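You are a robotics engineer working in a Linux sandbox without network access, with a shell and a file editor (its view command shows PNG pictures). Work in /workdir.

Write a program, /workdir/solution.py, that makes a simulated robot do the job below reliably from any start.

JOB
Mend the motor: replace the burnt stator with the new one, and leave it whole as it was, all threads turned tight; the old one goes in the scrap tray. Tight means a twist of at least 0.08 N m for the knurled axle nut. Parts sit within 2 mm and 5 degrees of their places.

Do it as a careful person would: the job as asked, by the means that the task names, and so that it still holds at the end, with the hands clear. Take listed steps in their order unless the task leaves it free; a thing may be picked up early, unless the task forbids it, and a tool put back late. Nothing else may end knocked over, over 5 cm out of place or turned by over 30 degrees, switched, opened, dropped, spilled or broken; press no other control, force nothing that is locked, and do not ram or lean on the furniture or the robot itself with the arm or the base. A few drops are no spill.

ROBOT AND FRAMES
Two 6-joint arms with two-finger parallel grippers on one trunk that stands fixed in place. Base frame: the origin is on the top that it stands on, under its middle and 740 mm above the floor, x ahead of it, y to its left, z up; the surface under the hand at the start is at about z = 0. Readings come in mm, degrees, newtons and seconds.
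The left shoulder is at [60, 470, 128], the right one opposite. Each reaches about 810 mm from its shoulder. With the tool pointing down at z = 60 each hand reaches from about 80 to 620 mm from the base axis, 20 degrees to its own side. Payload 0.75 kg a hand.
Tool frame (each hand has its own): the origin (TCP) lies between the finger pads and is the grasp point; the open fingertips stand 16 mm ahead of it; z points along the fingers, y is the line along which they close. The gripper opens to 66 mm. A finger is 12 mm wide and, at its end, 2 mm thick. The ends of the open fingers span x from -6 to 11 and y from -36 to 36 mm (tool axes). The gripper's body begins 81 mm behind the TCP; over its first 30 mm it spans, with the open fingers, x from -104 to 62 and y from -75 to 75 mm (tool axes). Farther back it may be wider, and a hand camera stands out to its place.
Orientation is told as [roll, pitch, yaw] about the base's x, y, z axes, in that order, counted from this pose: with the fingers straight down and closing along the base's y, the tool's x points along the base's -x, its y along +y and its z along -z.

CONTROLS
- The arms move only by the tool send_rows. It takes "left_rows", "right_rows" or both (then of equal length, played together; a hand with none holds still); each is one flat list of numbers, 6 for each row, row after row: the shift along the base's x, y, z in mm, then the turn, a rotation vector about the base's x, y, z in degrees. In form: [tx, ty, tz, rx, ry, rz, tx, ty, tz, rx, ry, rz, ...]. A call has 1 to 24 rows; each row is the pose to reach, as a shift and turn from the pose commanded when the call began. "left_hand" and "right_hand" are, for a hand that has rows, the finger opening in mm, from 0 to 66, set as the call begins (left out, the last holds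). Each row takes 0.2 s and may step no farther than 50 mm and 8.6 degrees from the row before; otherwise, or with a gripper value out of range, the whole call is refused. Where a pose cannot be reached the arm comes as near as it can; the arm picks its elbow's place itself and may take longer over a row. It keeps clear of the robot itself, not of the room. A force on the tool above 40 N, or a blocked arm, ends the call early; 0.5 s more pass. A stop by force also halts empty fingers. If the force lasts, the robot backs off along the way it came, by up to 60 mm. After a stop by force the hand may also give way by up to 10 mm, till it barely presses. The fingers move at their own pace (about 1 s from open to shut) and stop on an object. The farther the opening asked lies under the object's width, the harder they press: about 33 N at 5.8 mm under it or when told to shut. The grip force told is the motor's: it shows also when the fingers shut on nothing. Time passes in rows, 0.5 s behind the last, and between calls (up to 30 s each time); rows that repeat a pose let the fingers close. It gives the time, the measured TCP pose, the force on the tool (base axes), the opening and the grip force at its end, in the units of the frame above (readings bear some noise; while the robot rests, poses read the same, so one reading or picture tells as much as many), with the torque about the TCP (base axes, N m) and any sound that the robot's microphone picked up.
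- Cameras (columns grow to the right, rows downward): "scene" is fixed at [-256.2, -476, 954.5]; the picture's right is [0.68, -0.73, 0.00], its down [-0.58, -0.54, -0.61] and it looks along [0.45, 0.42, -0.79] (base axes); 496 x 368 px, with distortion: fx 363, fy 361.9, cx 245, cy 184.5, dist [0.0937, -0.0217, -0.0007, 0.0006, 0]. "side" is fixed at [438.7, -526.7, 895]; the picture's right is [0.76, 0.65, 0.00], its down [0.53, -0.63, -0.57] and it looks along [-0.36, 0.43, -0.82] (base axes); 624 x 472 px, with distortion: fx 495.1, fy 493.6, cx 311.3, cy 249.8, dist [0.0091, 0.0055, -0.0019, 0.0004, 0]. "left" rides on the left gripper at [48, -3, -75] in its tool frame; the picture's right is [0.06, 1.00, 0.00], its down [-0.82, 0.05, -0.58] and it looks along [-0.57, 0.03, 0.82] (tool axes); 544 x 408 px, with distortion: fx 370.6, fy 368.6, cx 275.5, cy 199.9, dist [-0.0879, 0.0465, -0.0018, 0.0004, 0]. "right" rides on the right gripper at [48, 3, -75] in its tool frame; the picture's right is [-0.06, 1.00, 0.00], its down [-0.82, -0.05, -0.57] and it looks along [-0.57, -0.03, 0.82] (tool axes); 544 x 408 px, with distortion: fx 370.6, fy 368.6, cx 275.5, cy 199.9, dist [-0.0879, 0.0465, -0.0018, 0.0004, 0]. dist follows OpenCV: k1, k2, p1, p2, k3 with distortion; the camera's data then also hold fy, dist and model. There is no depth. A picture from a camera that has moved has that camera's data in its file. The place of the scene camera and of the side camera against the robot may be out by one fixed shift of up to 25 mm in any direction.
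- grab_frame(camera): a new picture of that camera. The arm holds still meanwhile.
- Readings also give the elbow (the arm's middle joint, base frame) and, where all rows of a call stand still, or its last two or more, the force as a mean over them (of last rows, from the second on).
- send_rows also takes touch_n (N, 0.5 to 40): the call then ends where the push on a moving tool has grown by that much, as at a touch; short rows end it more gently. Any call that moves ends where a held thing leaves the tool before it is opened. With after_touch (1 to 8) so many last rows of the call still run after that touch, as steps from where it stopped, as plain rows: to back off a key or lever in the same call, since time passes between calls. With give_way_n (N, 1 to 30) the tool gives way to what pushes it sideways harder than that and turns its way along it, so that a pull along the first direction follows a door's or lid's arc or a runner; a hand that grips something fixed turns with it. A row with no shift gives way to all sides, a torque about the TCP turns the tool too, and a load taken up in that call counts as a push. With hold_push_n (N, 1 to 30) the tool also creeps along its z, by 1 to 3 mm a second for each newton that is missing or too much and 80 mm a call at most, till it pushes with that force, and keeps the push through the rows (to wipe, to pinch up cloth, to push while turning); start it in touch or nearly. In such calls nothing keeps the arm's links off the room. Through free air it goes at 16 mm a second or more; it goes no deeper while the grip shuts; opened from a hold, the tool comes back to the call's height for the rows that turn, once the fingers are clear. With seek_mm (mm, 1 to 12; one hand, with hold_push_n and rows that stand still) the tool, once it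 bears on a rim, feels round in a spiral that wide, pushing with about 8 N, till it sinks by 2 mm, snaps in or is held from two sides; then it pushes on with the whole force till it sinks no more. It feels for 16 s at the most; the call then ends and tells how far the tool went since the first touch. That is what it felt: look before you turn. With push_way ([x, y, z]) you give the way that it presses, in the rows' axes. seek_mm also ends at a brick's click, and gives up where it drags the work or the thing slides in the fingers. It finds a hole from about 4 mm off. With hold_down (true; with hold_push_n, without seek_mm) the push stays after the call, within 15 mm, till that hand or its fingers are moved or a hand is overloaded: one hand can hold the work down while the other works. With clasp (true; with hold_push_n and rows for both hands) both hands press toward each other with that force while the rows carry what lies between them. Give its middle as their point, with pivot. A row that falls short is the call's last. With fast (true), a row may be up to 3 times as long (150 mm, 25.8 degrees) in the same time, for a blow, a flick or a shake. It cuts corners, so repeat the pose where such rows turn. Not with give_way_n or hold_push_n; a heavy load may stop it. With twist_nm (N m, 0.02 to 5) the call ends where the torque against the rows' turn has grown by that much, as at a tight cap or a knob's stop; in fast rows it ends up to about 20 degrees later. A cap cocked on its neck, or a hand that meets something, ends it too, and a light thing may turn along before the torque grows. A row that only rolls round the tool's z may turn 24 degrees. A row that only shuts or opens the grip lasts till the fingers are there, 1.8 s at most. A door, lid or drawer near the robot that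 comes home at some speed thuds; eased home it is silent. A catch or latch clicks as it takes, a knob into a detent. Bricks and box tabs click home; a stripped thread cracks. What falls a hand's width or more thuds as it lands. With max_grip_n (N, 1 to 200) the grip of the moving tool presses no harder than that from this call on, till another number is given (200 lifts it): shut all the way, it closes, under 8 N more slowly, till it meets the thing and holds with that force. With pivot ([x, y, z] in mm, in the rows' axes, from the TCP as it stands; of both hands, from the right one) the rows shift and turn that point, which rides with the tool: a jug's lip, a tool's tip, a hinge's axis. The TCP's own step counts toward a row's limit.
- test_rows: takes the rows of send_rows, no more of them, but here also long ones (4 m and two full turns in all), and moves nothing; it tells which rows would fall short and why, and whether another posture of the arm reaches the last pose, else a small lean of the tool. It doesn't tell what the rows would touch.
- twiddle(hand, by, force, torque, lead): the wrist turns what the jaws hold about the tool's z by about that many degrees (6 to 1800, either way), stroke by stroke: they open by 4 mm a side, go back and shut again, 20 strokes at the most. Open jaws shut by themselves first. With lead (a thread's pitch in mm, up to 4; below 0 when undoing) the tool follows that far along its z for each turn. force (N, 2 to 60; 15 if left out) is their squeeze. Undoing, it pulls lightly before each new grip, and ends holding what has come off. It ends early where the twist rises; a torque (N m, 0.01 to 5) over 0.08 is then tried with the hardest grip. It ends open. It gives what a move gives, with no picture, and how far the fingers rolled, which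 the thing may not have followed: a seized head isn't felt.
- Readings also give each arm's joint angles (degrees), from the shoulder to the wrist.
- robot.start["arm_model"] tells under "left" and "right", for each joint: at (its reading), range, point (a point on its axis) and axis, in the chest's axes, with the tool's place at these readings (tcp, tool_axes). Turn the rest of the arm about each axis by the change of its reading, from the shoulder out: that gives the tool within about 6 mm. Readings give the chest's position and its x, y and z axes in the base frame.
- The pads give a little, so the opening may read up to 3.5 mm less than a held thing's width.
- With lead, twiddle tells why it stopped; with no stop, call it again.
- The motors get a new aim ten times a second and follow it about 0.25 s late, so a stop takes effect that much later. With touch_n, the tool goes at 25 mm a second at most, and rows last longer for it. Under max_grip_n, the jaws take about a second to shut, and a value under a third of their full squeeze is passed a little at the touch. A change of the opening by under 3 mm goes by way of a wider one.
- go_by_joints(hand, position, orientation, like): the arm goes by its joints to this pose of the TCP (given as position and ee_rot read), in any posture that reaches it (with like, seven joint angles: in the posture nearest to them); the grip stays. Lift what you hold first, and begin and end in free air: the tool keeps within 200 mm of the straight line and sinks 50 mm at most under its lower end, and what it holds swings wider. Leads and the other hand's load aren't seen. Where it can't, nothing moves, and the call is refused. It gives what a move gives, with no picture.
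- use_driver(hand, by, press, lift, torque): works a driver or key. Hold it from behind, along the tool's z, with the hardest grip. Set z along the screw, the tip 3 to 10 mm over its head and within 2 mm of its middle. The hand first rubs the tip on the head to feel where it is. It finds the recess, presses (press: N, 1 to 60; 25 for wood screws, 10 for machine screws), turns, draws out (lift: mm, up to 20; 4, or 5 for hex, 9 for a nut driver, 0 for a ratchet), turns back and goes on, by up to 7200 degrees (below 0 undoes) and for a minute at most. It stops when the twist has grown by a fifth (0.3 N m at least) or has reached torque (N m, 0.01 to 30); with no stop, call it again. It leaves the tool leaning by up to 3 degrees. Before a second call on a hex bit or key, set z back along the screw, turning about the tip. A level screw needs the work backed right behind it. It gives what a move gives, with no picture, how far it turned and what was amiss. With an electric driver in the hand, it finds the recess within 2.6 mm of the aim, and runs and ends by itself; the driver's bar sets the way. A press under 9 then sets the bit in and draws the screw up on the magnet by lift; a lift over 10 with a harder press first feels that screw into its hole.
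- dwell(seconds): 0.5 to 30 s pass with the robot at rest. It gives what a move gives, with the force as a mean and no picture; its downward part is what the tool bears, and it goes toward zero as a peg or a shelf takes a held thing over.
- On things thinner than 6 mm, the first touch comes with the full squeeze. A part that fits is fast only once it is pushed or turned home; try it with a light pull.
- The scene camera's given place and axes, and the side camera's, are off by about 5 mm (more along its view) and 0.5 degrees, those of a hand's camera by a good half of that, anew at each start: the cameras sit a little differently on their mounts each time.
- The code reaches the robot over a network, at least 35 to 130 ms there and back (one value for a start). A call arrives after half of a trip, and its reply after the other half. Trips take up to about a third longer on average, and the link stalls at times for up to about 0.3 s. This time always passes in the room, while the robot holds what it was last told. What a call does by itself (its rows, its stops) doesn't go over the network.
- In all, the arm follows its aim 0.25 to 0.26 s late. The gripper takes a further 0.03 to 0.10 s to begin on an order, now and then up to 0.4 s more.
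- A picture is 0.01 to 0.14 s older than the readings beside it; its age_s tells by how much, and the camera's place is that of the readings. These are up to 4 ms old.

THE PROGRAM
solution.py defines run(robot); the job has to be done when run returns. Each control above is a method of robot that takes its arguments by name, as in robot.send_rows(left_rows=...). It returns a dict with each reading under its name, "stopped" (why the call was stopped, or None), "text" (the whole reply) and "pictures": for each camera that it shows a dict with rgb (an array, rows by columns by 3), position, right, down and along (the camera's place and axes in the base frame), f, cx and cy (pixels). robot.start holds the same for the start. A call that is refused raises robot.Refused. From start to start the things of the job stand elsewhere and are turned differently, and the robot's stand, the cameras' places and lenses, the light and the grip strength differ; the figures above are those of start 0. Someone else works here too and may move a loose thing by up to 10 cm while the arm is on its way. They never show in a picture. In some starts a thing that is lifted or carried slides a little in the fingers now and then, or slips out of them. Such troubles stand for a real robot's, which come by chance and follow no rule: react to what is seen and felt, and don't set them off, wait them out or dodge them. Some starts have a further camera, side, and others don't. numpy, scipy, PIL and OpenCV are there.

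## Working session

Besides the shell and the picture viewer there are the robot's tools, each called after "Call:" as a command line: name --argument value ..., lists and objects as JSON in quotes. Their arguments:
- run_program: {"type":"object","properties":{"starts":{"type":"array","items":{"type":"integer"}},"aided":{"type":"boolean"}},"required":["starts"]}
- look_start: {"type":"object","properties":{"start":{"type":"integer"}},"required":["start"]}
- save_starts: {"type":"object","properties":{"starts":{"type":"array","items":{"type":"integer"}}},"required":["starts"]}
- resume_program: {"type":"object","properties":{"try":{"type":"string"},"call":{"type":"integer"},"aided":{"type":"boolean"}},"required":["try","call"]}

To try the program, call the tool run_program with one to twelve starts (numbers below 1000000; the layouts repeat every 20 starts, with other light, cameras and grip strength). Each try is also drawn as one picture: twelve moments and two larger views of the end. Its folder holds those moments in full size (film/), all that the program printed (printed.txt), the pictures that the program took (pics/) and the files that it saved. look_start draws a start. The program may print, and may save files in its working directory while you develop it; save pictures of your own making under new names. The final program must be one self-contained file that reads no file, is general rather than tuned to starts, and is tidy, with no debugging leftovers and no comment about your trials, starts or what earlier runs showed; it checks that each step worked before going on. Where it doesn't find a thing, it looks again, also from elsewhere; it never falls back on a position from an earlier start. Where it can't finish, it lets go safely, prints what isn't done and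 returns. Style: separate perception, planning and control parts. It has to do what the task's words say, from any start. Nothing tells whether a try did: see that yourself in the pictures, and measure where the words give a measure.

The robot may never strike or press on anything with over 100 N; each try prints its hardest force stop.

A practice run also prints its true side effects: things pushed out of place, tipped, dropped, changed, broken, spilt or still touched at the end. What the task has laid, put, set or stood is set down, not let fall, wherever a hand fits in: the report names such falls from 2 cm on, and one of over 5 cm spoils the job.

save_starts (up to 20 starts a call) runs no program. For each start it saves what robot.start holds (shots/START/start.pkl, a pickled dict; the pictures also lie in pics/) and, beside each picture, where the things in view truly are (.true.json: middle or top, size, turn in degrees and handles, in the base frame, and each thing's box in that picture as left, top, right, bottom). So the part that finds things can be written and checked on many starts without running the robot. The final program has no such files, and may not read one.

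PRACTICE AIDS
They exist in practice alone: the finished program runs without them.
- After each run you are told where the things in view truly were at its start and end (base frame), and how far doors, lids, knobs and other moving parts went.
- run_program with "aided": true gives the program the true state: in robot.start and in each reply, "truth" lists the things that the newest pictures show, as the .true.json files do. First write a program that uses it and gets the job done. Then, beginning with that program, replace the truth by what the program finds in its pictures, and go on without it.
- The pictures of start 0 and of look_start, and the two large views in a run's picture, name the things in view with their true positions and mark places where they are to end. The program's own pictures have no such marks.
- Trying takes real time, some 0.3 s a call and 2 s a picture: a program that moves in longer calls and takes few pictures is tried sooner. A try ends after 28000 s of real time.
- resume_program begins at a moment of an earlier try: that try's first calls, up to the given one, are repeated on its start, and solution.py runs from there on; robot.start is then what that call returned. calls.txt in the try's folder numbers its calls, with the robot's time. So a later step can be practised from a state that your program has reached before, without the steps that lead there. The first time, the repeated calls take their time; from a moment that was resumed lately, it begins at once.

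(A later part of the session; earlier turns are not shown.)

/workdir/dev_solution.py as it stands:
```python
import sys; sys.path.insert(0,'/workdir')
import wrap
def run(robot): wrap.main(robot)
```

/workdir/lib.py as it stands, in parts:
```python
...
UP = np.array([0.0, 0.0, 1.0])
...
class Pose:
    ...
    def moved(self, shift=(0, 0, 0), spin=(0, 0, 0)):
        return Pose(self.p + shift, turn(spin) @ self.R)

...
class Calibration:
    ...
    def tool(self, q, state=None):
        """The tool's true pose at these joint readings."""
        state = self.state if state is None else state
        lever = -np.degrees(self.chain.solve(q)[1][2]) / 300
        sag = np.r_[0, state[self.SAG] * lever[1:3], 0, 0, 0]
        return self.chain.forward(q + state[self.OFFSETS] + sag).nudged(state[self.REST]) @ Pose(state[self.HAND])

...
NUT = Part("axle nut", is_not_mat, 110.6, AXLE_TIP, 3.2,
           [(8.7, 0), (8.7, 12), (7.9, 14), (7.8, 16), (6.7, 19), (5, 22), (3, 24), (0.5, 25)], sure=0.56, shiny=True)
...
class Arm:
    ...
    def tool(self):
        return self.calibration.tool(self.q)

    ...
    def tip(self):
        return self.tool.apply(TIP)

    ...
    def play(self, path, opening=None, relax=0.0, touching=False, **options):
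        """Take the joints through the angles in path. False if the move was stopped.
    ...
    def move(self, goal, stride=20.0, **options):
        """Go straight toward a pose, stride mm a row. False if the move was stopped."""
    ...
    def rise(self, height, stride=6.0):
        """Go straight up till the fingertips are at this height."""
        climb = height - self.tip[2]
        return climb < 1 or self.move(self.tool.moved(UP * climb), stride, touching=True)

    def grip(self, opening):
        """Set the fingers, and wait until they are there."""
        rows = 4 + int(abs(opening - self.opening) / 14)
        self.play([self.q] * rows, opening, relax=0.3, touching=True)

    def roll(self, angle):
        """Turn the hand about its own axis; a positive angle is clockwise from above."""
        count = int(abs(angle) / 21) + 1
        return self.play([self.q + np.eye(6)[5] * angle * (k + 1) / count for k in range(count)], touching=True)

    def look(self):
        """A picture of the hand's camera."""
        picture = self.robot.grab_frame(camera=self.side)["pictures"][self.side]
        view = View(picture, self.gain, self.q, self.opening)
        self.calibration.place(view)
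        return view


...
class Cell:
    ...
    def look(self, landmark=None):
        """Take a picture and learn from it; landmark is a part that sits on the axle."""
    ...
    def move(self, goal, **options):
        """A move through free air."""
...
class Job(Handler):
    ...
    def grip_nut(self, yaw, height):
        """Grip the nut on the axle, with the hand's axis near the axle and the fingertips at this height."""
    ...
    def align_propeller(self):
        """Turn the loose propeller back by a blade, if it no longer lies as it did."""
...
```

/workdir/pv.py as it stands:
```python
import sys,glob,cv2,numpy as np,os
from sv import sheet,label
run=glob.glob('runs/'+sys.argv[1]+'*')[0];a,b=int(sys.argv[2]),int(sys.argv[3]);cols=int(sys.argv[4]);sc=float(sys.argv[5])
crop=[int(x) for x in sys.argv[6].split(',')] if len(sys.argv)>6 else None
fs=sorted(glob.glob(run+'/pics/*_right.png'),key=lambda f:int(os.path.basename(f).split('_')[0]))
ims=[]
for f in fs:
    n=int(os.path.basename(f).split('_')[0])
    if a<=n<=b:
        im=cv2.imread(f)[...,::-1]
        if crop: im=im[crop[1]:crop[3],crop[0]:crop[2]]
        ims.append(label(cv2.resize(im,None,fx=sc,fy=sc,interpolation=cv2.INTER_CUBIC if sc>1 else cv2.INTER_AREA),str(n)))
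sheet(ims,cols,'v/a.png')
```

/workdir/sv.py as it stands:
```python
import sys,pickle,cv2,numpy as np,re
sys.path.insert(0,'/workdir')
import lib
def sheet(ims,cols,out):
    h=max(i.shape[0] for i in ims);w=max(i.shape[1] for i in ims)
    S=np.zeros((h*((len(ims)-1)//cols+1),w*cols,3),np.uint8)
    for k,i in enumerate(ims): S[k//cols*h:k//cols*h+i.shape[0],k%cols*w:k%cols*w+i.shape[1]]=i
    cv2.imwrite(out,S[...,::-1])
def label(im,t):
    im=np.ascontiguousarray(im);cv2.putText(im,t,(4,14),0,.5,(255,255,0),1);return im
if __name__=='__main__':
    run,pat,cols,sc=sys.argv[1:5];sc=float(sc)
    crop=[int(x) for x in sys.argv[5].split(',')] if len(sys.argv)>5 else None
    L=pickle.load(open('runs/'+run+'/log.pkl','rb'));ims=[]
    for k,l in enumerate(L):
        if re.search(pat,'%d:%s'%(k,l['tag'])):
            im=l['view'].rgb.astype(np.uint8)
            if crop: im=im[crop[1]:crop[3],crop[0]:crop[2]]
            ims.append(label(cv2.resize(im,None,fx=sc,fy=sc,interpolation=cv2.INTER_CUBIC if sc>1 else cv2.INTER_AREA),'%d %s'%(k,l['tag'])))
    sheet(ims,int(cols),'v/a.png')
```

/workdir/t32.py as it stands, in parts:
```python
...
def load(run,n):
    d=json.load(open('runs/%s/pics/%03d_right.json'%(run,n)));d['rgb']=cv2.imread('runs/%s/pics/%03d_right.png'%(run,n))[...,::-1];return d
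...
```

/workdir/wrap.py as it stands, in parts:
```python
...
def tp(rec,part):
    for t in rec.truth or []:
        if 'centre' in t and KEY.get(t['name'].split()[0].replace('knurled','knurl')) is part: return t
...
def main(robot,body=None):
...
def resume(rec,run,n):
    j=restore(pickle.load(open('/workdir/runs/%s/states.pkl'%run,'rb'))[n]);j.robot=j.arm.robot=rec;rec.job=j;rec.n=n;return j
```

View /workdir/runs/036_start114/film.png

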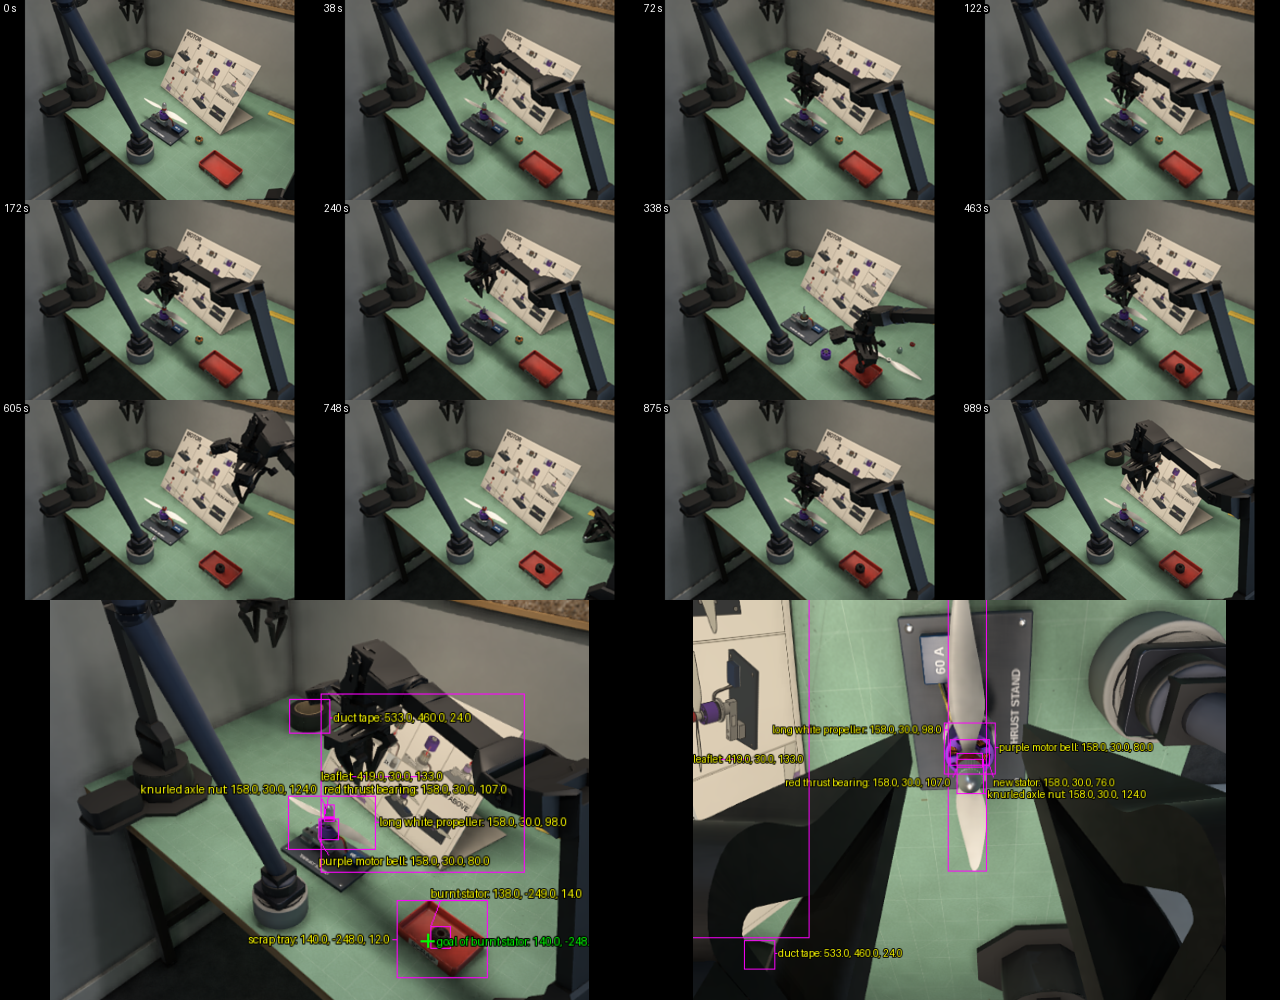

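```bash
cd /workdir && python3 pv.py 036_start114 489 700 6 0.55
```

```text
(no output)
```

View /workdir/v/a.png

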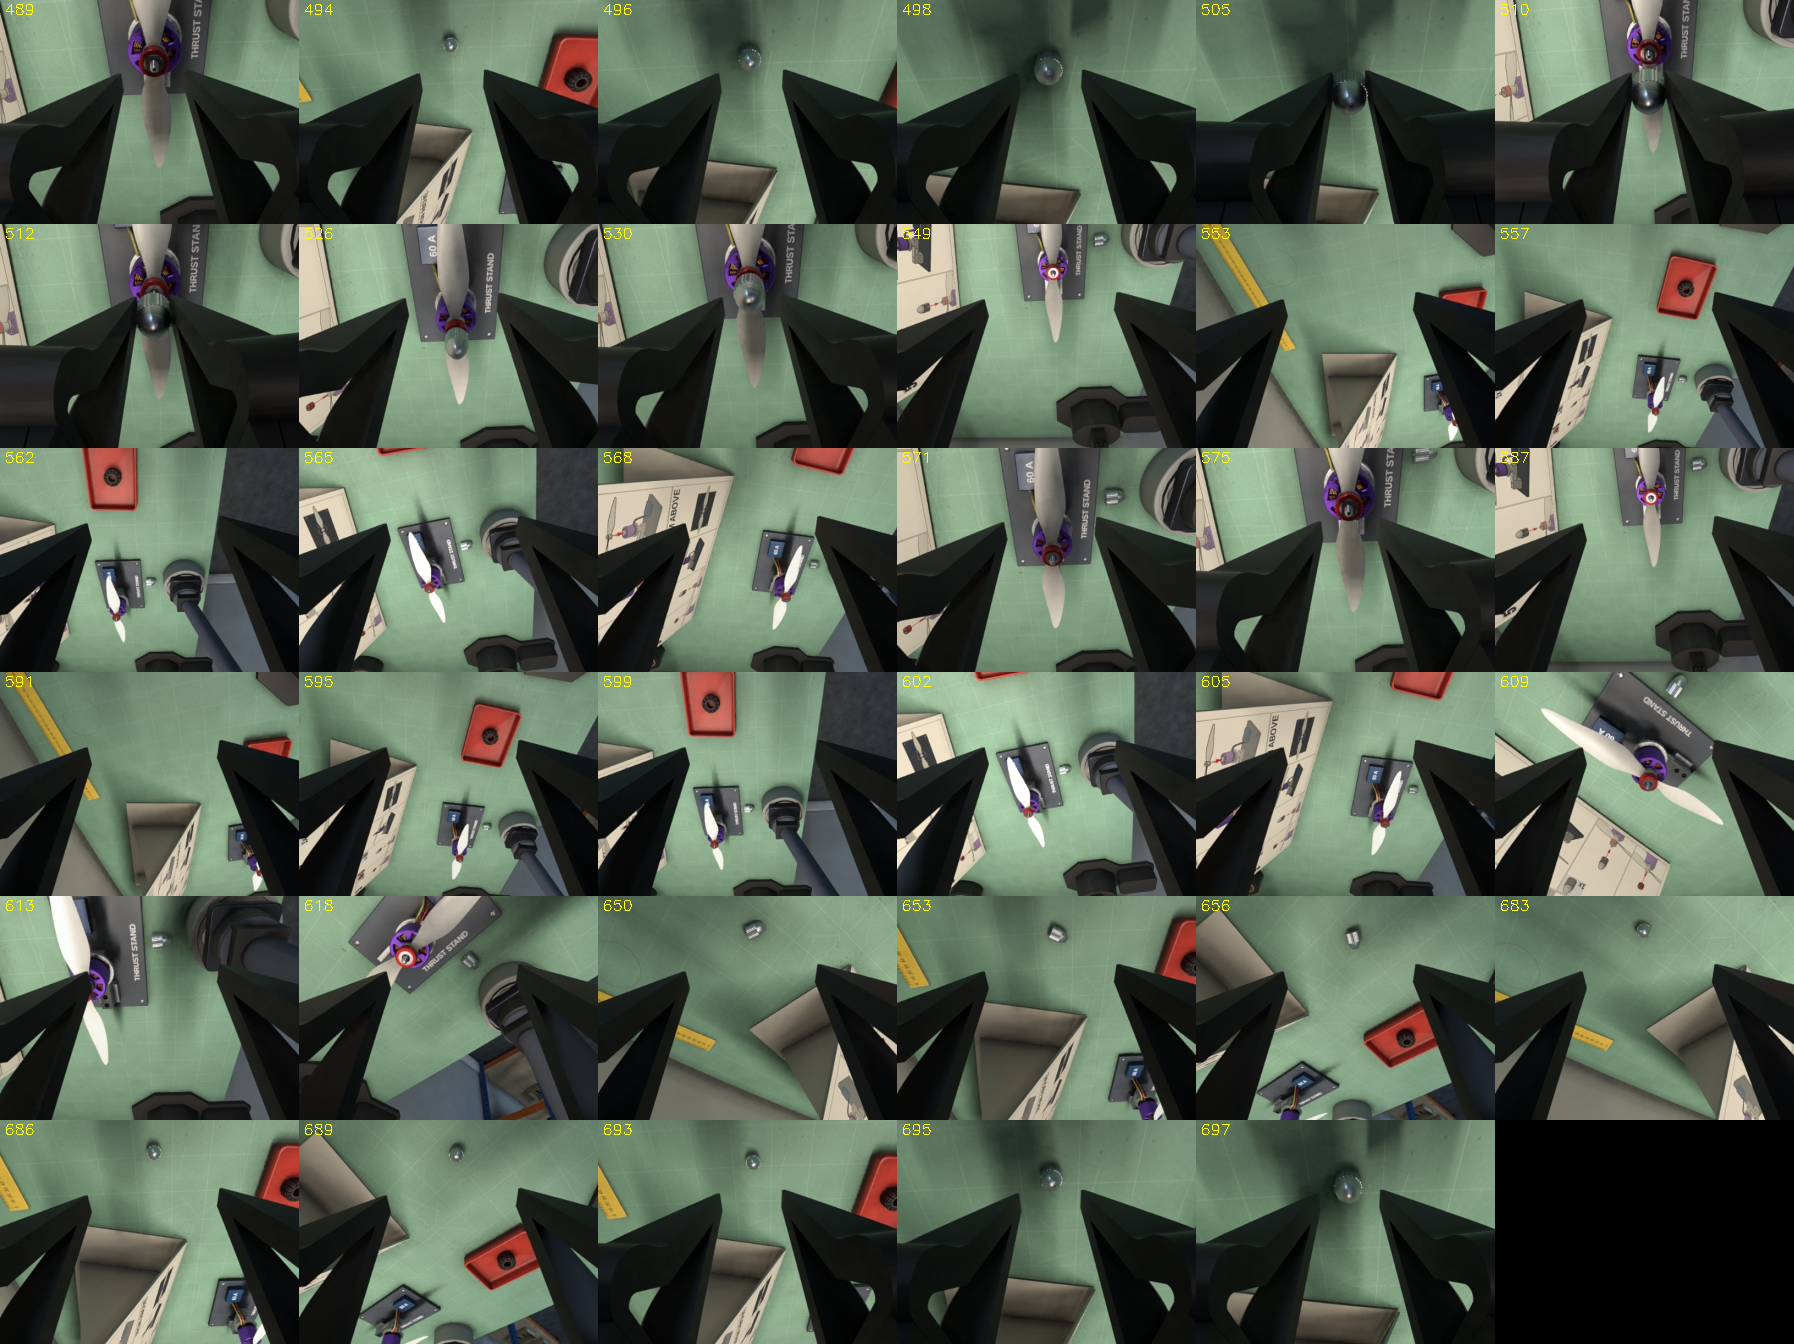

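```bash
cd /workdir && python3 pv.py 036_start114 510 530 4 2 170,30,390,280; sed -n 510,549p runs/036_start114/calls.txt | tr '\n' ';'
```

```text
510 605.3 s send_rows;511 607.0 s send_rows;512 607.8 s send_rows;513 607.9 s grab_frame;514 609.7 s send_rows;515 610.5 s send_rows;516 610.5 s grab_frame;517 613.0 s send_rows;518 613.8 s send_rows;519 613.8 s grab_frame;520 615.5 s send_rows;521 618.5 s send_rows;522 618.6 s grab_frame;523 621.0 s send_rows;524 622.0 s send_rows;525 623.0 s send_rows;526 623.0 s grab_frame;527 623.9 s send_rows;528 624.7 s send_rows;529 626.6 s send_rows;530 627.4 s send_rows;531 629.2 s send_rows;532 630.9 s send_rows;533 632.7 s send_rows;534 633.9 s send_rows;535 637.4 s send_rows;536 638.2 s send_rows;537 638.2 s grab_frame;538 642.8 s send_rows;539 644.0 s send_rows;540 644.8 s send_rows;541 644.8 s grab_frame;542 646.7 s send_rows;543 648.4 s send_rows;544 649.2 s send_rows;545 649.2 s grab_frame;546 650.8 s send_rows;547 652.4 s send_rows;548 653.2 s send_rows;549 653.2 s grab_frame;
```

View /workdir/v/a.png

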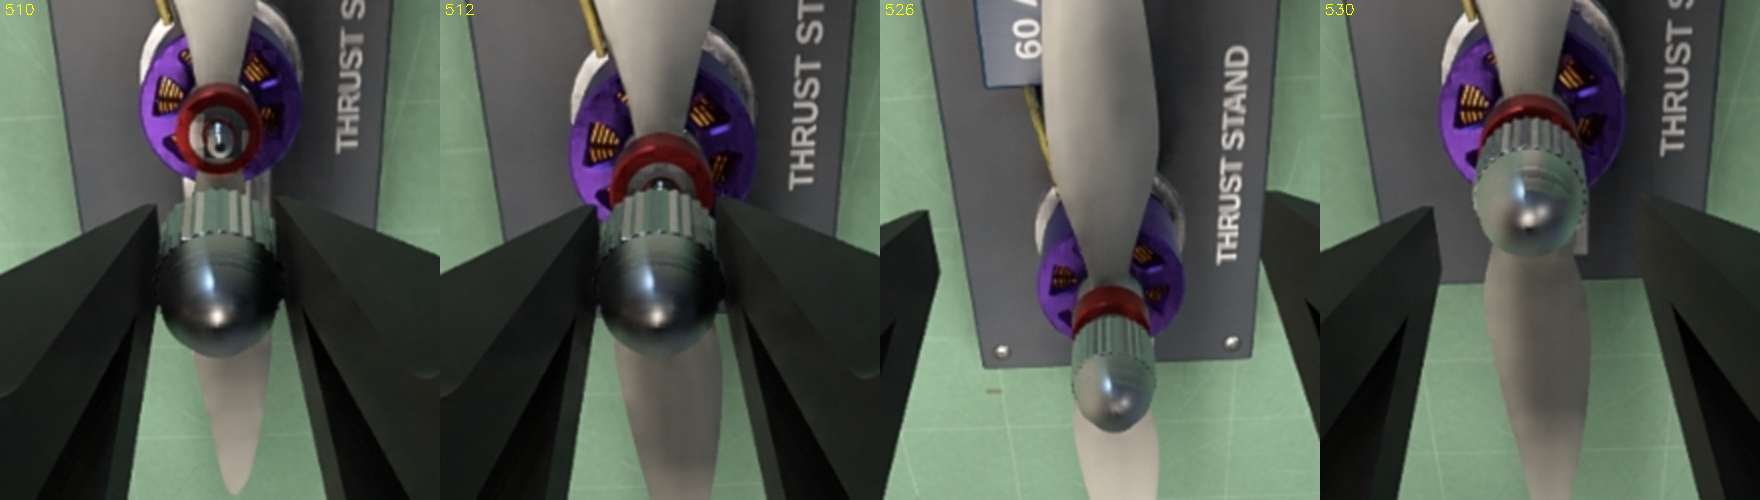

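```bash
cd /workdir && python3 - <<'E'
import glob,os
c=[l.split() for l in open('runs/036_start114/calls.txt')]
g=[(int(x[0]),x[1]) for x in c if x[3]=='grab_frame']
p=sorted(int(os.path.basename(f).split('_')[0]) for f in glob.glob('runs/036_start114/pics/*_right.png'))[1:]
print(len(g),len(p));print([(a,b) for a,b in zip(g,p) if 480<b<560])
E
sed -n 470,500p runs/036_start114/calls.txt | tr '\n' ';'
```

```text
106 106
[((443, '521.6'), 489), ((448, '528.8'), 494), ((450, '530.5'), 496), ((452, '531.6'), 498), ((459, '538.8'), 505), ((463, '545.4'), 510), ((465, '546.8'), 512), ((479, '562.1'), 526), ((483, '567.0'), 530), ((501, '592.5'), 549), ((505, '599.2'), 553), ((509, '603.7'), 557)]
470 550.7 s send_rows;471 551.5 s send_rows;472 552.2 s send_rows;473 553.0 s send_rows;474 553.8 s send_rows;475 555.3 s send_rows;476 557.1 s send_rows;477 558.7 s send_rows;478 562.1 s send_rows;479 562.1 s grab_frame;480 564.9 s send_rows;481 566.0 s send_rows;482 567.0 s send_rows;483 567.0 s grab_frame;484 567.9 s send_rows;485 568.7 s send_rows;486 570.6 s send_rows;487 571.4 s send_rows;488 572.1 s send_rows;489 572.9 s send_rows;490 574.7 s send_rows;491 577.2 s send_rows;492 578.5 s send_rows;493 581.3 s send_rows;494 582.0 s send_rows;495 583.8 s send_rows;496 585.4 s send_rows;497 587.1 s send_rows;498 588.3 s send_rows;499 591.7 s send_rows;500 592.5 s send_rows;
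```

```bash
cd /workdir && cat > peek.py <<'E'
def run(robot):
    s=robot.start
    print({k:v for k,v in s.items() if k.startswith('right_') and 'elbow' not in k}, s.get('stopped'), s.get('text','').split('1.0]]')[-1][:150])
    for cam in ('right','scene'):
        r=robot.grab_frame(camera=cam)
        print([{k:v for k,v in t.items() if k in('centre','yaw','tilt')} for t in r.get('truth') or [] if 'nut' in t['name']])
E
cp peek.py solution.py
```

```text
(no output)
```

Call:
resume_program --try "036_start114" --call 490 --aided true

```text
start 114: the program ran to its end; ended at 575 s after 2 calls; force stops 0; side effects: mend nut is still touched; picture: runs/037_start114/film.png
truly, at the start (base frame, mm): new stator middle [197.0, -117.0, 10.0], turned -111.0 degrees; purple motor bell middle [158.0, 30.0, 80.0], turned -90.0 degrees; long white propeller middle [158.0, 30.0, 98.0], turned -90.0 degrees; red thrust bearing middle [158.0, 30.0, 107.0], turned -90.0 degrees; knurled axle nut middle [158.0, 30.0, 124.0], turned -90.0 degrees; scrap tray top [140.0, -248.0, 4.0], turned -94.0 degrees; duct tape middle [533.0, 460.0, 24.0], turned -60.0 degrees; ruler middle [563.0, -380.0, 2.0], turned -84.0 degrees; scrap tray middle [140.0, -248.0, 12.0], turned -94.0 degrees
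truly, at the end (base frame, mm): new stator middle [158.0, 30.0, 76.0], turned -111.0 degrees; purple motor bell middle [158.0, 30.0, 80.0], turned -15.0 degrees; long white propeller middle [158.0, 30.0, 98.0], turned -90.0 degrees; red thrust bearing middle [158.0, 30.0, 107.0], turned -90.0 degrees; knurled axle nut middle [158.0, 30.0, 130.0], turned -100.0 degrees; burnt stator middle [138.0, -249.0, 14.0], turned -45.0 degrees; scrap tray top [140.0, -248.0, 4.0], turned -94.0 degrees; leaflet middle [419.0, 30.0, 133.0], turned -102.0 degrees; duct tape middle [533.0, 460.0, 24.0], turned -60.0 degrees; scrap tray middle [140.0, -248.0, 12.0], turned -94.0 degrees
{'right_position': [150.4, 36.7, 142.7], 'right_ee_rot': [-2.3, -1.4, 178.8], 'right_force': [-1.2, -8.5, -0.1], 'right_torque': [0.18, 0.01, -0.02], 'right_grip_width': 16.6, 'right_grip_force': 33.0, 'right_joint angles': [79.2, 31.5, 0.0, 60.5, 1.8, 86.0, -99.7]} None 
[{'centre': [158.0, 30.0, 130.0], 'yaw': -100.0, 'tilt': 0}]
[{'centre': [158.0, 30.0, 130.0], 'yaw': -100.0, 'tilt': 0}]
```

Call:
resume_program --try "036_start114" --call 491 --aided true

```text
start 114: the program ran to its end; ended at 577 s after 2 calls; force stops 0; side effects: mend nut is still touched; picture: runs/038_start114/film.png
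truly, at the start (base frame, mm): new stator middle [197.0, -117.0, 10.0], turned -111.0 degrees; purple motor bell middle [158.0, 30.0, 80.0], turned -90.0 degrees; long white propeller middle [158.0, 30.0, 98.0], turned -90.0 degrees; red thrust bearing middle [158.0, 30.0, 107.0], turned -90.0 degrees; knurled axle nut middle [158.0, 30.0, 124.0], turned -90.0 degrees; scrap tray top [140.0, -248.0, 4.0], turned -94.0 degrees; duct tape middle [533.0, 460.0, 24.0], turned -60.0 degrees; ruler middle [563.0, -380.0, 2.0], turned -84.0 degrees; scrap tray middle [140.0, -248.0, 12.0], turned -94.0 degrees
truly, at the end (base frame, mm): new stator middle [158.0, 30.0, 76.0], turned -111.0 degrees; purple motor bell middle [158.0, 30.0, 80.0], turned -15.0 degrees; long white propeller middle [158.0, 30.0, 98.0], turned -90.0 degrees; red thrust bearing middle [158.0, 30.0, 107.0], turned -90.0 degrees; knurled axle nut middle [154.0, 30.0, 132.0], turned 80.0 degrees; burnt stator middle [138.0, -249.0, 14.0], turned -45.0 degrees; scrap tray top [140.0, -248.0, 4.0], turned -94.0 degrees; leaflet middle [419.0, 30.0, 133.0], turned -102.0 degrees; duct tape middle [533.0, 460.0, 24.0], turned -60.0 degrees; scrap tray middle [140.0, -248.0, 12.0], turned -94.0 degrees
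{'right_position': [150.7, 36.9, 144.5], 'right_ee_rot': [2.3, 1.3, -0.9], 'right_force': [-0.6, -5.3, -2.2], 'right_torque': [0.11, -0.04, 0.0], 'right_grip_width': 16.6, 'right_grip_force': 33.0, 'right_joint angles': [79.2, 31.5, 0.0, 60.1, 1.7, 86.3, 80.0]} None 
[{'centre': [154.0, 30.0, 132.0], 'yaw': 80.0, 'tilt': 1}]
[{'centre': [154.0, 30.0, 132.0], 'yaw': 80.0, 'tilt': 1}]
```

Call:
resume_program --try "036_start114" --call 492 --aided true

```text
start 114: the program ran to its end; ended at 579 s after 2 calls; force stops 0; side effects: none; picture: runs/039_start114/film.png
truly, at the start (base frame, mm): new stator middle [197.0, -117.0, 10.0], turned -111.0 degrees; purple motor bell middle [158.0, 30.0, 80.0], turned -90.0 degrees; long white propeller middle [158.0, 30.0, 98.0], turned -90.0 degrees; red thrust bearing middle [158.0, 30.0, 107.0], turned -90.0 degrees; knurled axle nut middle [158.0, 30.0, 124.0], turned -90.0 degrees; scrap tray top [140.0, -248.0, 4.0], turned -94.0 degrees; duct tape middle [533.0, 460.0, 24.0], turned -60.0 degrees; ruler middle [563.0, -380.0, 2.0], turned -84.0 degrees; scrap tray middle [140.0, -248.0, 12.0], turned -94.0 degrees
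truly, at the end (base frame, mm): new stator middle [158.0, 30.0, 76.0], turned -111.0 degrees; purple motor bell middle [158.0, 30.0, 80.0], turned -15.0 degrees; long white propeller middle [158.0, 30.0, 98.0], turned -90.0 degrees; red thrust bearing middle [158.0, 30.0, 107.0], turned -90.0 degrees; knurled axle nut middle [80.0, 14.0, 9.0], turned 95.0 degrees; burnt stator middle [138.0, -249.0, 14.0], turned -45.0 degrees; scrap tray top [140.0, -248.0, 4.0], turned -94.0 degrees; leaflet middle [419.0, 30.0, 133.0], turned -102.0 degrees; duct tape middle [533.0, 460.0, 24.0], turned -60.0 degrees; scrap tray middle [140.0, -248.0, 12.0], turned -94.0 degrees
{'right_position': [150.2, 35.9, 145.1], 'right_ee_rot': [2.0, 1.5, -1.1], 'right_force': [-2.1, -12.7, -5.3], 'right_torque': [0.05, 0.02, -0.02], 'right_grip_width': 28.6, 'right_grip_force': 0.0, 'right_joint angles': [79.2, 31.5, 0.0, 60.0, 1.8, 86.7, 80.1]} None 
[{'centre': [80.0, 14.0, 9.0], 'yaw': 95.0, 'tilt': 90}]
[{'centre': [80.0, 14.0, 9.0], 'yaw': 95.0, 'tilt': 90}]
```

```bash
cd /workdir && cp lib.py solution.py && cat > t51.py <<'E'
import pickle,glob,numpy as np
np.set_printoptions(linewidth=200,suppress=True,precision=1)
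for run in sorted(glob.glob('runs/02[5689]*')+glob.glob('runs/03[45]*')):
    if not glob.glob(run+'/calls.pkl'): continue
    C=[c for c in pickle.load(open(run+'/calls.pkl','rb')) if c['name']=='send_rows'];row=[]
    for a,b in zip(C,C[1:]):
        if b['where'] in('roll','screw_on/roll') and len(row)<4:
            d=np.array(b['reply']['right_position'])-a['reply']['right_position']
            row.append('z%.1f d%4.1f,%4.1f,%4.1f F%3.0f'%(a['tip'][2],*d,b['reply']['right_force'][2]))
    if row: print(run[5:].ljust(12),' | '.join(row))
E
python3 t51.py
```

```text
025_start46  z116.6 d-1.1, 0.6,-0.3 F  1 | z118.3 d 0.3,-0.4,-0.1 F -7 | z116.0 d-0.9, 0.0,-0.5 F -4 | z115.6 d-0.2, 0.0,-0.5 F  1
025_start48  z118.2 d-0.6, 0.7,-0.3 F -5 | z117.8 d 0.5, 0.0,-0.3 F -1 | z116.3 d-0.3, 0.0,-0.2 F  0 | z117.3 d 0.5,-0.1,-0.2 F -0
025_start51  z115.4 d-0.6, 0.5,-0.1 F -3 | z120.1 d-1.9,-0.1,-0.5 F  0 | z116.0 d-1.5,-0.1,-0.2 F-11 | z117.6 d-3.0, 0.1,-0.7 F -3
025_start53  z115.9 d 1.5,-1.3, 0.2 F  2 | z116.4 d-0.5, 0.0,-0.2 F -2 | z116.2 d 0.7, 0.0,-0.3 F -9 | z116.4 d 0.4, 0.1,-0.3 F -3
025_start54  z120.2 d 0.1, 0.1,-0.3 F-11 | z118.2 d 3.9, 0.4,-0.2 F-10 | z117.2 d 4.2, 0.3,-0.3 F -9 | z116.5 d 2.9, 0.0,-0.6 F -8
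026_start60  z118.6 d 1.0,-0.8,-0.1 F  4 | z118.8 d 1.2,-0.1,-0.3 F -0 | z117.5 d 3.2, 0.2,-0.2 F -1 | z114.9 d 2.6, 0.2,-0.2 F -3
026_start61  z134.4 d-0.1, 0.0,-0.2 F -4 | z117.9 d 3.3,-0.4,-0.5 F -1 | z117.6 d 2.9, 0.0, 0.2 F -2 | z114.6 d 3.8, 0.0,-0.3 F -1
026_start62  z117.8 d 2.0,-1.9, 0.1 F -3 | z117.0 d 2.7, 0.3,-0.4 F  4 | z117.1 d 2.5, 0.4,-0.6 F -6 | z116.8 d 2.0, 0.0, 0.0 F -4
026_start63  z119.1 d 0.4,-0.4,-0.1 F -5 | z117.9 d 2.5,-0.1,-0.2 F -6 | z116.8 d 4.8, 0.0,-0.2 F -7 | z116.1 d 4.3, 0.1,-0.3 F -1
026_start64  z120.1 d 1.7,-1.2,-0.2 F -7 | z116.2 d 2.8, 0.1,-0.3 F -0 | z117.1 d 0.2, 0.1,-0.3 F -0 | z117.4 d 1.8, 0.1,-0.2 F -0
026_start65  z116.7 d 0.3,-0.1,-0.5 F -5 | z117.4 d 0.5, 0.1,-0.3 F -7 | z116.6 d 2.4, 0.0,-0.2 F -2 | z116.9 d 1.8,-0.2,-0.5 F -0
026_start66  z118.8 d 0.3,-0.3,-0.2 F  0 | z118.8 d 3.1,-0.3,-0.3 F -2 | z116.1 d 4.6, 0.1,-0.2 F -1 | z117.1 d 3.5,-0.1,-0.3 F -2
026_start67  z117.5 d 0.5,-0.5,-0.1 F -4 | z116.3 d 3.6,-0.1,-0.1 F -2 | z117.2 d 2.8,-0.2,-0.4 F -1 | z115.1 d 2.2,-0.1,-0.4 F -3
026_start68  z117.0 d-3.2, 3.1, 0.2 F -2 | z117.7 d 0.4,-0.2,-0.3 F  0 | z117.8 d 0.4, 0.0,-0.2 F  5 | z117.0 d 1.7, 0.0,-0.4 F -2
026_start69  z114.8 d 0.1, 0.0, 0.0 F -2 | z118.1 d 0.8, 0.3,-0.3 F -6 | z117.6 d 0.9, 0.5,-0.5 F  0 | z116.7 d 0.7,-0.2,-0.2 F -8
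026_start70  z119.4 d 0.6,-0.5,-0.2 F -5 | z116.4 d 2.6, 0.0,-0.3 F  0 | z116.3 d 2.6, 0.1,-0.1 F -6 | z114.2 d 6.1, 0.3, 0.1 F -4
026_start76  z117.8 d-0.2, 0.2,-0.1 F -2 | z116.4 d 1.1,-0.3,-0.1 F -7 | z116.5 d 1.5, 0.2, 0.0 F -7 | z114.8 d 0.4, 0.0,-0.3 F -8
028_start74  z119.2 d 0.1,-0.6,-0.1 F -1 | z118.5 d 3.4, 0.0, 0.0 F -4 | z117.4 d 3.9, 0.1, 0.1 F -3 | z116.2 d 3.6, 0.1,-0.6 F  0
028_start81  z118.9 d 0.9,-0.9,-0.2 F -1 | z118.0 d 3.4,-0.2,-0.2 F -2 | z117.7 d 4.8,-0.4, 0.1 F -0 | z115.7 d 4.0, 0.0, 0.0 F -1
028_start82  z117.4 d-0.5, 0.4,-0.2 F -7 | z117.9 d 3.3, 0.1,-0.3 F  0 | z118.8 d 6.0, 0.0,-0.4 F -3 | z116.7 d 2.8, 0.1,-0.6 F -6
029_start85  z115.5 d-0.9, 0.7, 0.2 F -5 | z117.4 d 0.7, 0.0,-0.2 F -6 | z116.9 d 1.9,-0.1,-0.1 F -8 | z117.0 d 1.2, 0.1,-0.2 F -7
029_start86  z118.5 d 0.9,-0.6, 0.1 F  0 | z118.8 d 2.8, 0.0,-0.4 F  0 | z115.7 d 3.5,-0.1,-0.1 F -0 | z116.0 d 2.5, 0.2,-0.2 F  0
029_start87  z118.1 d 1.0,-0.9, 0.3 F -5 | z118.7 d 3.1,-0.2,-0.3 F  3 | z115.4 d 3.0, 0.0, 0.0 F -5 | z114.9 d 3.4,-0.1,-0.4 F -9
029_start88  z116.6 d 1.2,-1.5,-0.1 F-10 | z119.3 d 5.2, 0.0,-0.5 F  3 | z116.5 d 2.9, 0.0,-0.4 F -2 | z117.6 d 2.7, 0.2,-0.5 F -3
029_start89  z116.6 d 4.0,-3.8, 0.3 F  2 | z119.2 d 2.4,-0.3,-0.1 F -9 | z115.5 d 2.0, 0.1, 0.1 F -8 | z115.3 d 1.7, 0.3, 0.0 F-10
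029_start90  z119.7 d 2.6,-2.4, 0.2 F -8 | z117.5 d 2.4, 0.1,-0.1 F  2 | z118.5 d 3.5,-0.1,-0.1 F  3 | z115.0 d 4.7,-0.1,-0.2 F  0
029_start91  z117.2 d 2.7,-2.4, 0.1 F  2 | z117.9 d 0.5, 0.1,-0.2 F -2 | z118.4 d 1.4, 0.0,-0.2 F -1 | z117.0 d 0.4, 0.0,-0.2 F -4
029_start93  z116.6 d 2.3,-1.9, 0.1 F -5 | z118.5 d 2.2, 0.0,-0.3 F -6 | z116.8 d 1.9,-0.1,-0.2 F  0 | z116.6 d 2.8, 0.1,-0.2 F -2
029_start94  z120.1 d 0.8,-1.0, 0.1 F -6 | z117.1 d 2.8, 0.3,-0.2 F -7 | z115.9 d 3.8, 0.0,-0.1 F  0 | z116.5 d 4.0,-0.1,-0.2 F -1
029_start98  z119.3 d-0.1,-0.1, 0.0 F -5 | z119.0 d 2.2, 0.0,-0.4 F -0 | z117.3 d 3.4,-0.1,-0.1 F -2 | z114.6 d 5.2,-0.1, 0.1 F -2
034_start0   z116.8 d 1.4,-0.7,-0.5 F  0 | z118.7 d 1.4, 0.0,-0.2 F  0 | z117.4 d 3.2, 0.0,-0.4 F  0 | z115.2 d 1.8,-0.2,-0.1 F -0
035_start10  z118.9 d 1.7,-1.9,-0.1 F  8 | z119.1 d 1.3,-0.1,-0.4 F -5 | z117.0 d 1.6, 0.3,-0.2 F -6 | z116.8 d 1.9, 0.2,-0.3 F -0
035_start5   z117.7 d 0.5,-0.5,-0.1 F -9 | z118.2 d 0.2, 0.0,-0.3 F -2 | z119.0 d 0.6,-0.1,-0.7 F  3 | z116.1 d 0.1, 0.0,-0.3 F -8
```

```bash
cd /workdir && grep -H "^put_on axle" runs/029_start8[68]/steps.txt runs/028_start8[12]/steps.txt runs/035_start{5,10}/steps.txt | cut -c1-110; cat > nut_exp.py <<'E'
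import sys; sys.path.insert(0,'/workdir')
import wrap as W,numpy as np,json
from lib import *
def body(rec):
    run,n,fix=json.load(open('/workdir/nut_exp.json'))
    j=W.resume(rec,run,n);arm=j.arm;arm.fell_short=False;j.width=NUT.width;j.ground.once_bare=j.ground.bare.copy()
    j.held=None;arm.roll(90);j.align_propeller()
    for stroke in range(3):
        j.grip_nut(180,116.5-stroke)
        arm.grip(NUT.opening-3);arm.rise(arm.tip[2]+1.5);arm.play([arm.q],0,touching=True);arm.play([arm.q]*4,touching=True)
        z0=arm.tip[2]
        if fix: arm.move(arm.tool.moved(-UP),touching=True)
        a=arm.tool.p;f=arm.force[2];arm.roll(180);arm.look();t=W.tp(rec,NUT)
        print('fix',fix,'z %.1f press %.1f F %.0f'%(z0,arm.tip[2]-z0,f),'d',(arm.tool.p-a).round(1),'F',arm.force,'T',arm.twist,t['centre'],t['tilt'])
        if t['centre'][2]>131: break
def run(robot): W.main(robot,body)
E
cp nut_exp.py solution.py
```

```text
(no output)
```

```bash
cd /workdir && for r in 029_start88 029_start86 028_start82 028_start81 035_start10; do echo $r $(grep "^put_on" runs/$r/steps.txt | tail -1 | cut -c1-100); done
```

```text
029_start88 put_on n481 t608 hold [ 1.2 0.1 18.4] lean 1.8 err [ 0.5 -0.4 -0.7] tilt [0.6 2. ] w 16.0
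029_start86 put_on n462 t550 hold [ 1.2 0.1 18.4] lean 2.6 err [ 0. -0.3 0.4] tilt [1.6 1. ] w 16.4
028_start82 put_on n459 t527 hold [-0.7 -0. 17.9] lean 2.2 err [-0.5 -0.1 -0.5] tilt [0.7 3. ] w 16.4
028_start81 put_on n466 t538 hold [ 0.4 0.2 19.1] lean 2.4 err [-0.1 -1. 1. ] tilt [0.3 3. ] w 16.9
035_start10 put_on n798 t960 hold [ 2.3 -0. 18.7] lean 1.9 err [0. 0.8 0.2] tilt [0.3 2. ] w 16.5
```

```bash
cd /workdir && echo '["029_start88",481,0]' > nut_exp.json
```

```text
(no output)
```

Call:
resume_program --try "029_start88" --call 481 --aided true

```text
start 88: the program ran to its end; ended at 678 s after 51 calls; force stops 0; side effects: mend nut is still touched; picture: runs/040_start88/film.png
truly, at the start (base frame, mm): new stator middle [127.0, -93.0, 10.0], turned -7.0 degrees; purple motor bell middle [158.0, 30.0, 80.0], turned -90.0 degrees; long white propeller middle [158.0, 30.0, 98.0], turned -90.0 degrees; red thrust bearing middle [158.0, 30.0, 107.0], turned -90.0 degrees; knurled axle nut middle [158.0, 30.0, 124.0], turned -90.0 degrees; scrap tray top [144.0, -330.0, 4.0], turned -68.0 degrees; duct tape middle [533.0, 460.0, 24.0], turned -60.0 degrees; ruler middle [563.0, -380.0, 2.0], turned -84.0 degrees; scrap tray middle [144.0, -330.0, 12.0], turned -68.0 degrees
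truly, at the end (base frame, mm): new stator middle [158.0, 30.0, 76.0], turned 142.0 degrees; purple motor bell middle [158.0, 30.0, 80.0], turned -90.0 degrees; long white propeller middle [158.0, 30.0, 98.0], turned -90.0 degrees; red thrust bearing middle [158.0, 30.0, 107.0], turned -90.0 degrees; knurled axle nut middle [158.0, 30.0, 127.0], turned 73.0 degrees; burnt stator middle [142.0, -331.0, 14.0], turned -120.0 degrees; scrap tray top [144.0, -329.0, 4.0], turned -68.0 degrees; leaflet middle [388.0, 44.0, 133.0], turned -103.0 degrees; duct tape middle [533.0, 460.0, 24.0], turned -60.0 degrees; scrap tray middle [144.0, -329.0, 12.0], turned -68.0 degrees
fix 0 z 128.8 press 0.2 F -7 d [5.5 1.3 0.2] F [ 3.7  0.7 -2.5] T 0.02 [158.0, 30.0, 128.0] 0
fix 0 z 117.3 press 0.8 F -6 d [4.9 1.  0.8] F [  1.1  -6.7 -10.1] T -0.01 [158.0, 30.0, 127.0] 0
fix 0 z 116.5 press 0.9 F -7 d [6.5 1.2 0.9] F [ 3.2  1.4 -3.3] T 0.02 [158.0, 30.0, 127.0] 0
nut {'centre': [158.0, 30.0, 127.0], 'yaw': 73.0, 'tilt': 0}
END n532 t678 pics 7 cpu 2
```

```bash
cd /workdir && cat > t52.py <<'E'
import pickle,glob,numpy as np
import wrap as W
from lib import *
out=[]
for run in sorted(glob.glob('runs/02[689]*')+glob.glob('runs/03[45]*')):
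    if not glob.glob(run+'/log.pkl'): continue
    L=pickle.load(open(run+'/log.pkl','rb'));row=[]
    for l in L:
        if 'align' in l['tag'] or 'screw_on' in l['tag']:
            class r: truth=l['truth']
            t=W.tp(r,NUT);row.append(t and (int(t['centre'][2]),t['tilt']))
    if row: out.append('%s %s'%(run[10:],row[:2]))
print('; '.join(out))
E
python3 t52.py; cp peek.py solution.py
```

```text
tart61 [(128, 0)]; tart74 [(128, 0), (128, 0)]; tart81 [(128, 0), (128, 0)]; tart82 [(128, 0), (128, 0)]; tart85 [(128, 0), (128, 0)]; tart86 [(128, 0), (128, 0)]; tart87 [(128, 0), (128, 0)]; tart88 [(128, 0), (128, 0)]; tart89 [(128, 0), (128, 0)]; tart90 [(128, 0), (128, 0)]; tart91 [(128, 0), (128, 0)]; tart93 [(128, 0), (128, 0)]; tart94 [(128, 0), (128, 0)]; tart98 [(128, 0), (128, 0)]; tart0 [(128, 0), (128, 0)]; tart10 [(128, 0), (128, 0)]; tart5 [(128, 0), (128, 0)]
```

Call:
resume_program --try "036_start114" --call 475 --aided true

```text
start 114: the program ran to its end; ended at 555 s after 2 calls; force stops 0; side effects: mend nut is still touched; picture: runs/041_start114/film.png
truly, at the start (base frame, mm): new stator middle [197.0, -117.0, 10.0], turned -111.0 degrees; purple motor bell middle [158.0, 30.0, 80.0], turned -90.0 degrees; long white propeller middle [158.0, 30.0, 98.0], turned -90.0 degrees; red thrust bearing middle [158.0, 30.0, 107.0], turned -90.0 degrees; knurled axle nut middle [158.0, 30.0, 124.0], turned -90.0 degrees; scrap tray top [140.0, -248.0, 4.0], turned -94.0 degrees; duct tape middle [533.0, 460.0, 24.0], turned -60.0 degrees; ruler middle [563.0, -380.0, 2.0], turned -84.0 degrees; scrap tray middle [140.0, -248.0, 12.0], turned -94.0 degrees
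truly, at the end (base frame, mm): new stator middle [158.0, 30.0, 76.0], turned -111.0 degrees; purple motor bell middle [158.0, 30.0, 80.0], turned -15.0 degrees; long white propeller middle [158.0, 30.0, 98.0], turned -90.0 degrees; red thrust bearing middle [158.0, 30.0, 107.0], turned -90.0 degrees; knurled axle nut middle [158.0, 29.0, 130.0], turned -102.0 degrees; burnt stator middle [138.0, -249.0, 14.0], turned -45.0 degrees; scrap tray top [140.0, -248.0, 4.0], turned -94.0 degrees; leaflet middle [419.0, 30.0, 133.0], turned -102.0 degrees; duct tape middle [533.0, 460.0, 24.0], turned -60.0 degrees; scrap tray middle [140.0, -248.0, 12.0], turned -94.0 degrees
{'right_position': [151.4, 36.0, 142.6], 'right_ee_rot': [1.5, 1.0, -0.9], 'right_force': [-2.1, -13.7, -5.5], 'right_torque': [0.15, -0.12, -0.01], 'right_grip_width': 16.4, 'right_grip_force': 33.0, 'right_joint angles': [79.3, 32.0, 0.0, 59.6, 1.3, 87.1, 80.1]} None 
[{'centre': [158.0, 29.0, 130.0], 'yaw': -102.0, 'tilt': 2}]
[{'centre': [158.0, 29.0, 130.0], 'yaw': -102.0, 'tilt': 2}]
```

Call:
resume_program --try "036_start114" --call 489 --aided true

```text
start 114: the program ran to its end; ended at 573 s after 2 calls; force stops 0; side effects: none; picture: runs/042_start114/film.png
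truly, at the start (base frame, mm): new stator middle [197.0, -117.0, 10.0], turned -111.0 degrees; purple motor bell middle [158.0, 30.0, 80.0], turned -90.0 degrees; long white propeller middle [158.0, 30.0, 98.0], turned -90.0 degrees; red thrust bearing middle [158.0, 30.0, 107.0], turned -90.0 degrees; knurled axle nut middle [158.0, 30.0, 124.0], turned -90.0 degrees; scrap tray top [140.0, -248.0, 4.0], turned -94.0 degrees; duct tape middle [533.0, 460.0, 24.0], turned -60.0 degrees; ruler middle [563.0, -380.0, 2.0], turned -84.0 degrees; scrap tray middle [140.0, -248.0, 12.0], turned -94.0 degrees
truly, at the end (base frame, mm): new stator middle [158.0, 30.0, 76.0], turned -111.0 degrees; purple motor bell middle [158.0, 30.0, 80.0], turned -15.0 degrees; long white propeller middle [158.0, 30.0, 98.0], turned -90.0 degrees; red thrust bearing middle [158.0, 30.0, 107.0], turned -90.0 degrees; knurled axle nut middle [158.0, 30.0, 128.0], turned -100.0 degrees; burnt stator middle [138.0, -249.0, 14.0], turned -45.0 degrees; scrap tray top [140.0, -248.0, 4.0], turned -94.0 degrees; leaflet middle [419.0, 30.0, 133.0], turned -102.0 degrees; duct tape middle [533.0, 460.0, 24.0], turned -60.0 degrees; scrap tray middle [140.0, -248.0, 12.0], turned -94.0 degrees
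{'right_position': [150.3, 36.3, 140.9], 'right_ee_rot': [-2.2, -1.5, 178.8], 'right_force': [0.5, -1.3, -1.0], 'right_torque': [-0.27, 0.02, 0.0], 'right_grip_width': 28.4, 'right_grip_force': 0.0, 'right_joint angles': [79.2, 31.5, 0.0, 60.8, 1.8, 85.7, -99.7]} None 
[{'centre': [158.0, 30.0, 128.0], 'yaw': -100.0, 'tilt': 0}]
[{'centre': [158.0, 30.0, 128.0], 'yaw': -100.0, 'tilt': 0}]
```

```bash
cd /workdir && cp dev_solution.py solution.py
```

```text
(no output)
```

Call:
run_program --starts '[114]' --aided true

```text
start 114: the program ran to its end; ended at 742 s after 615 calls; force stops 0; side effects: none; picture: runs/043_start114/film.png
truly, at the start (base frame, mm): new stator middle [197.0, -117.0, 10.0], turned -111.0 degrees; purple motor bell middle [158.0, 30.0, 80.0], turned -90.0 degrees; long white propeller middle [158.0, 30.0, 98.0], turned -90.0 degrees; red thrust bearing middle [158.0, 30.0, 107.0], turned -90.0 degrees; knurled axle nut middle [158.0, 30.0, 124.0], turned -90.0 degrees; scrap tray top [140.0, -248.0, 4.0], turned -94.0 degrees; duct tape middle [533.0, 460.0, 24.0], turned -60.0 degrees; ruler middle [563.0, -380.0, 2.0], turned -84.0 degrees; scrap tray middle [140.0, -248.0, 12.0], turned -94.0 degrees
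truly, at the end (base frame, mm): new stator middle [158.0, 30.0, 76.0], turned -111.0 degrees; purple motor bell middle [158.0, 30.0, 80.0], turned -15.0 degrees; long white propeller middle [158.0, 30.0, 98.0], turned -90.0 degrees; red thrust bearing middle [158.0, 30.0, 107.0], turned -90.0 degrees; knurled axle nut middle [158.0, 30.0, 124.0], turned -31.0 degrees; burnt stator middle [138.0, -249.0, 14.0], turned -45.0 degrees; scrap tray top [139.0, -249.0, 4.0], turned -94.0 degrees; duct tape middle [533.0, 460.0, 24.0], turned -60.0 degrees; leaflet middle [419.0, 30.0, 133.0], turned -102.0 degrees; scrap tray middle [139.0, -249.0, 12.0], turned -94.0 degrees
twist on the axle nut: 0.02 N m
twist on the axle nut: 0.16 N m
nut {'centre': [158.0, 30.0, 124.0], 'yaw': -31.0, 'tilt': 0}
END n615 t742 pics 76 cpu 24
```

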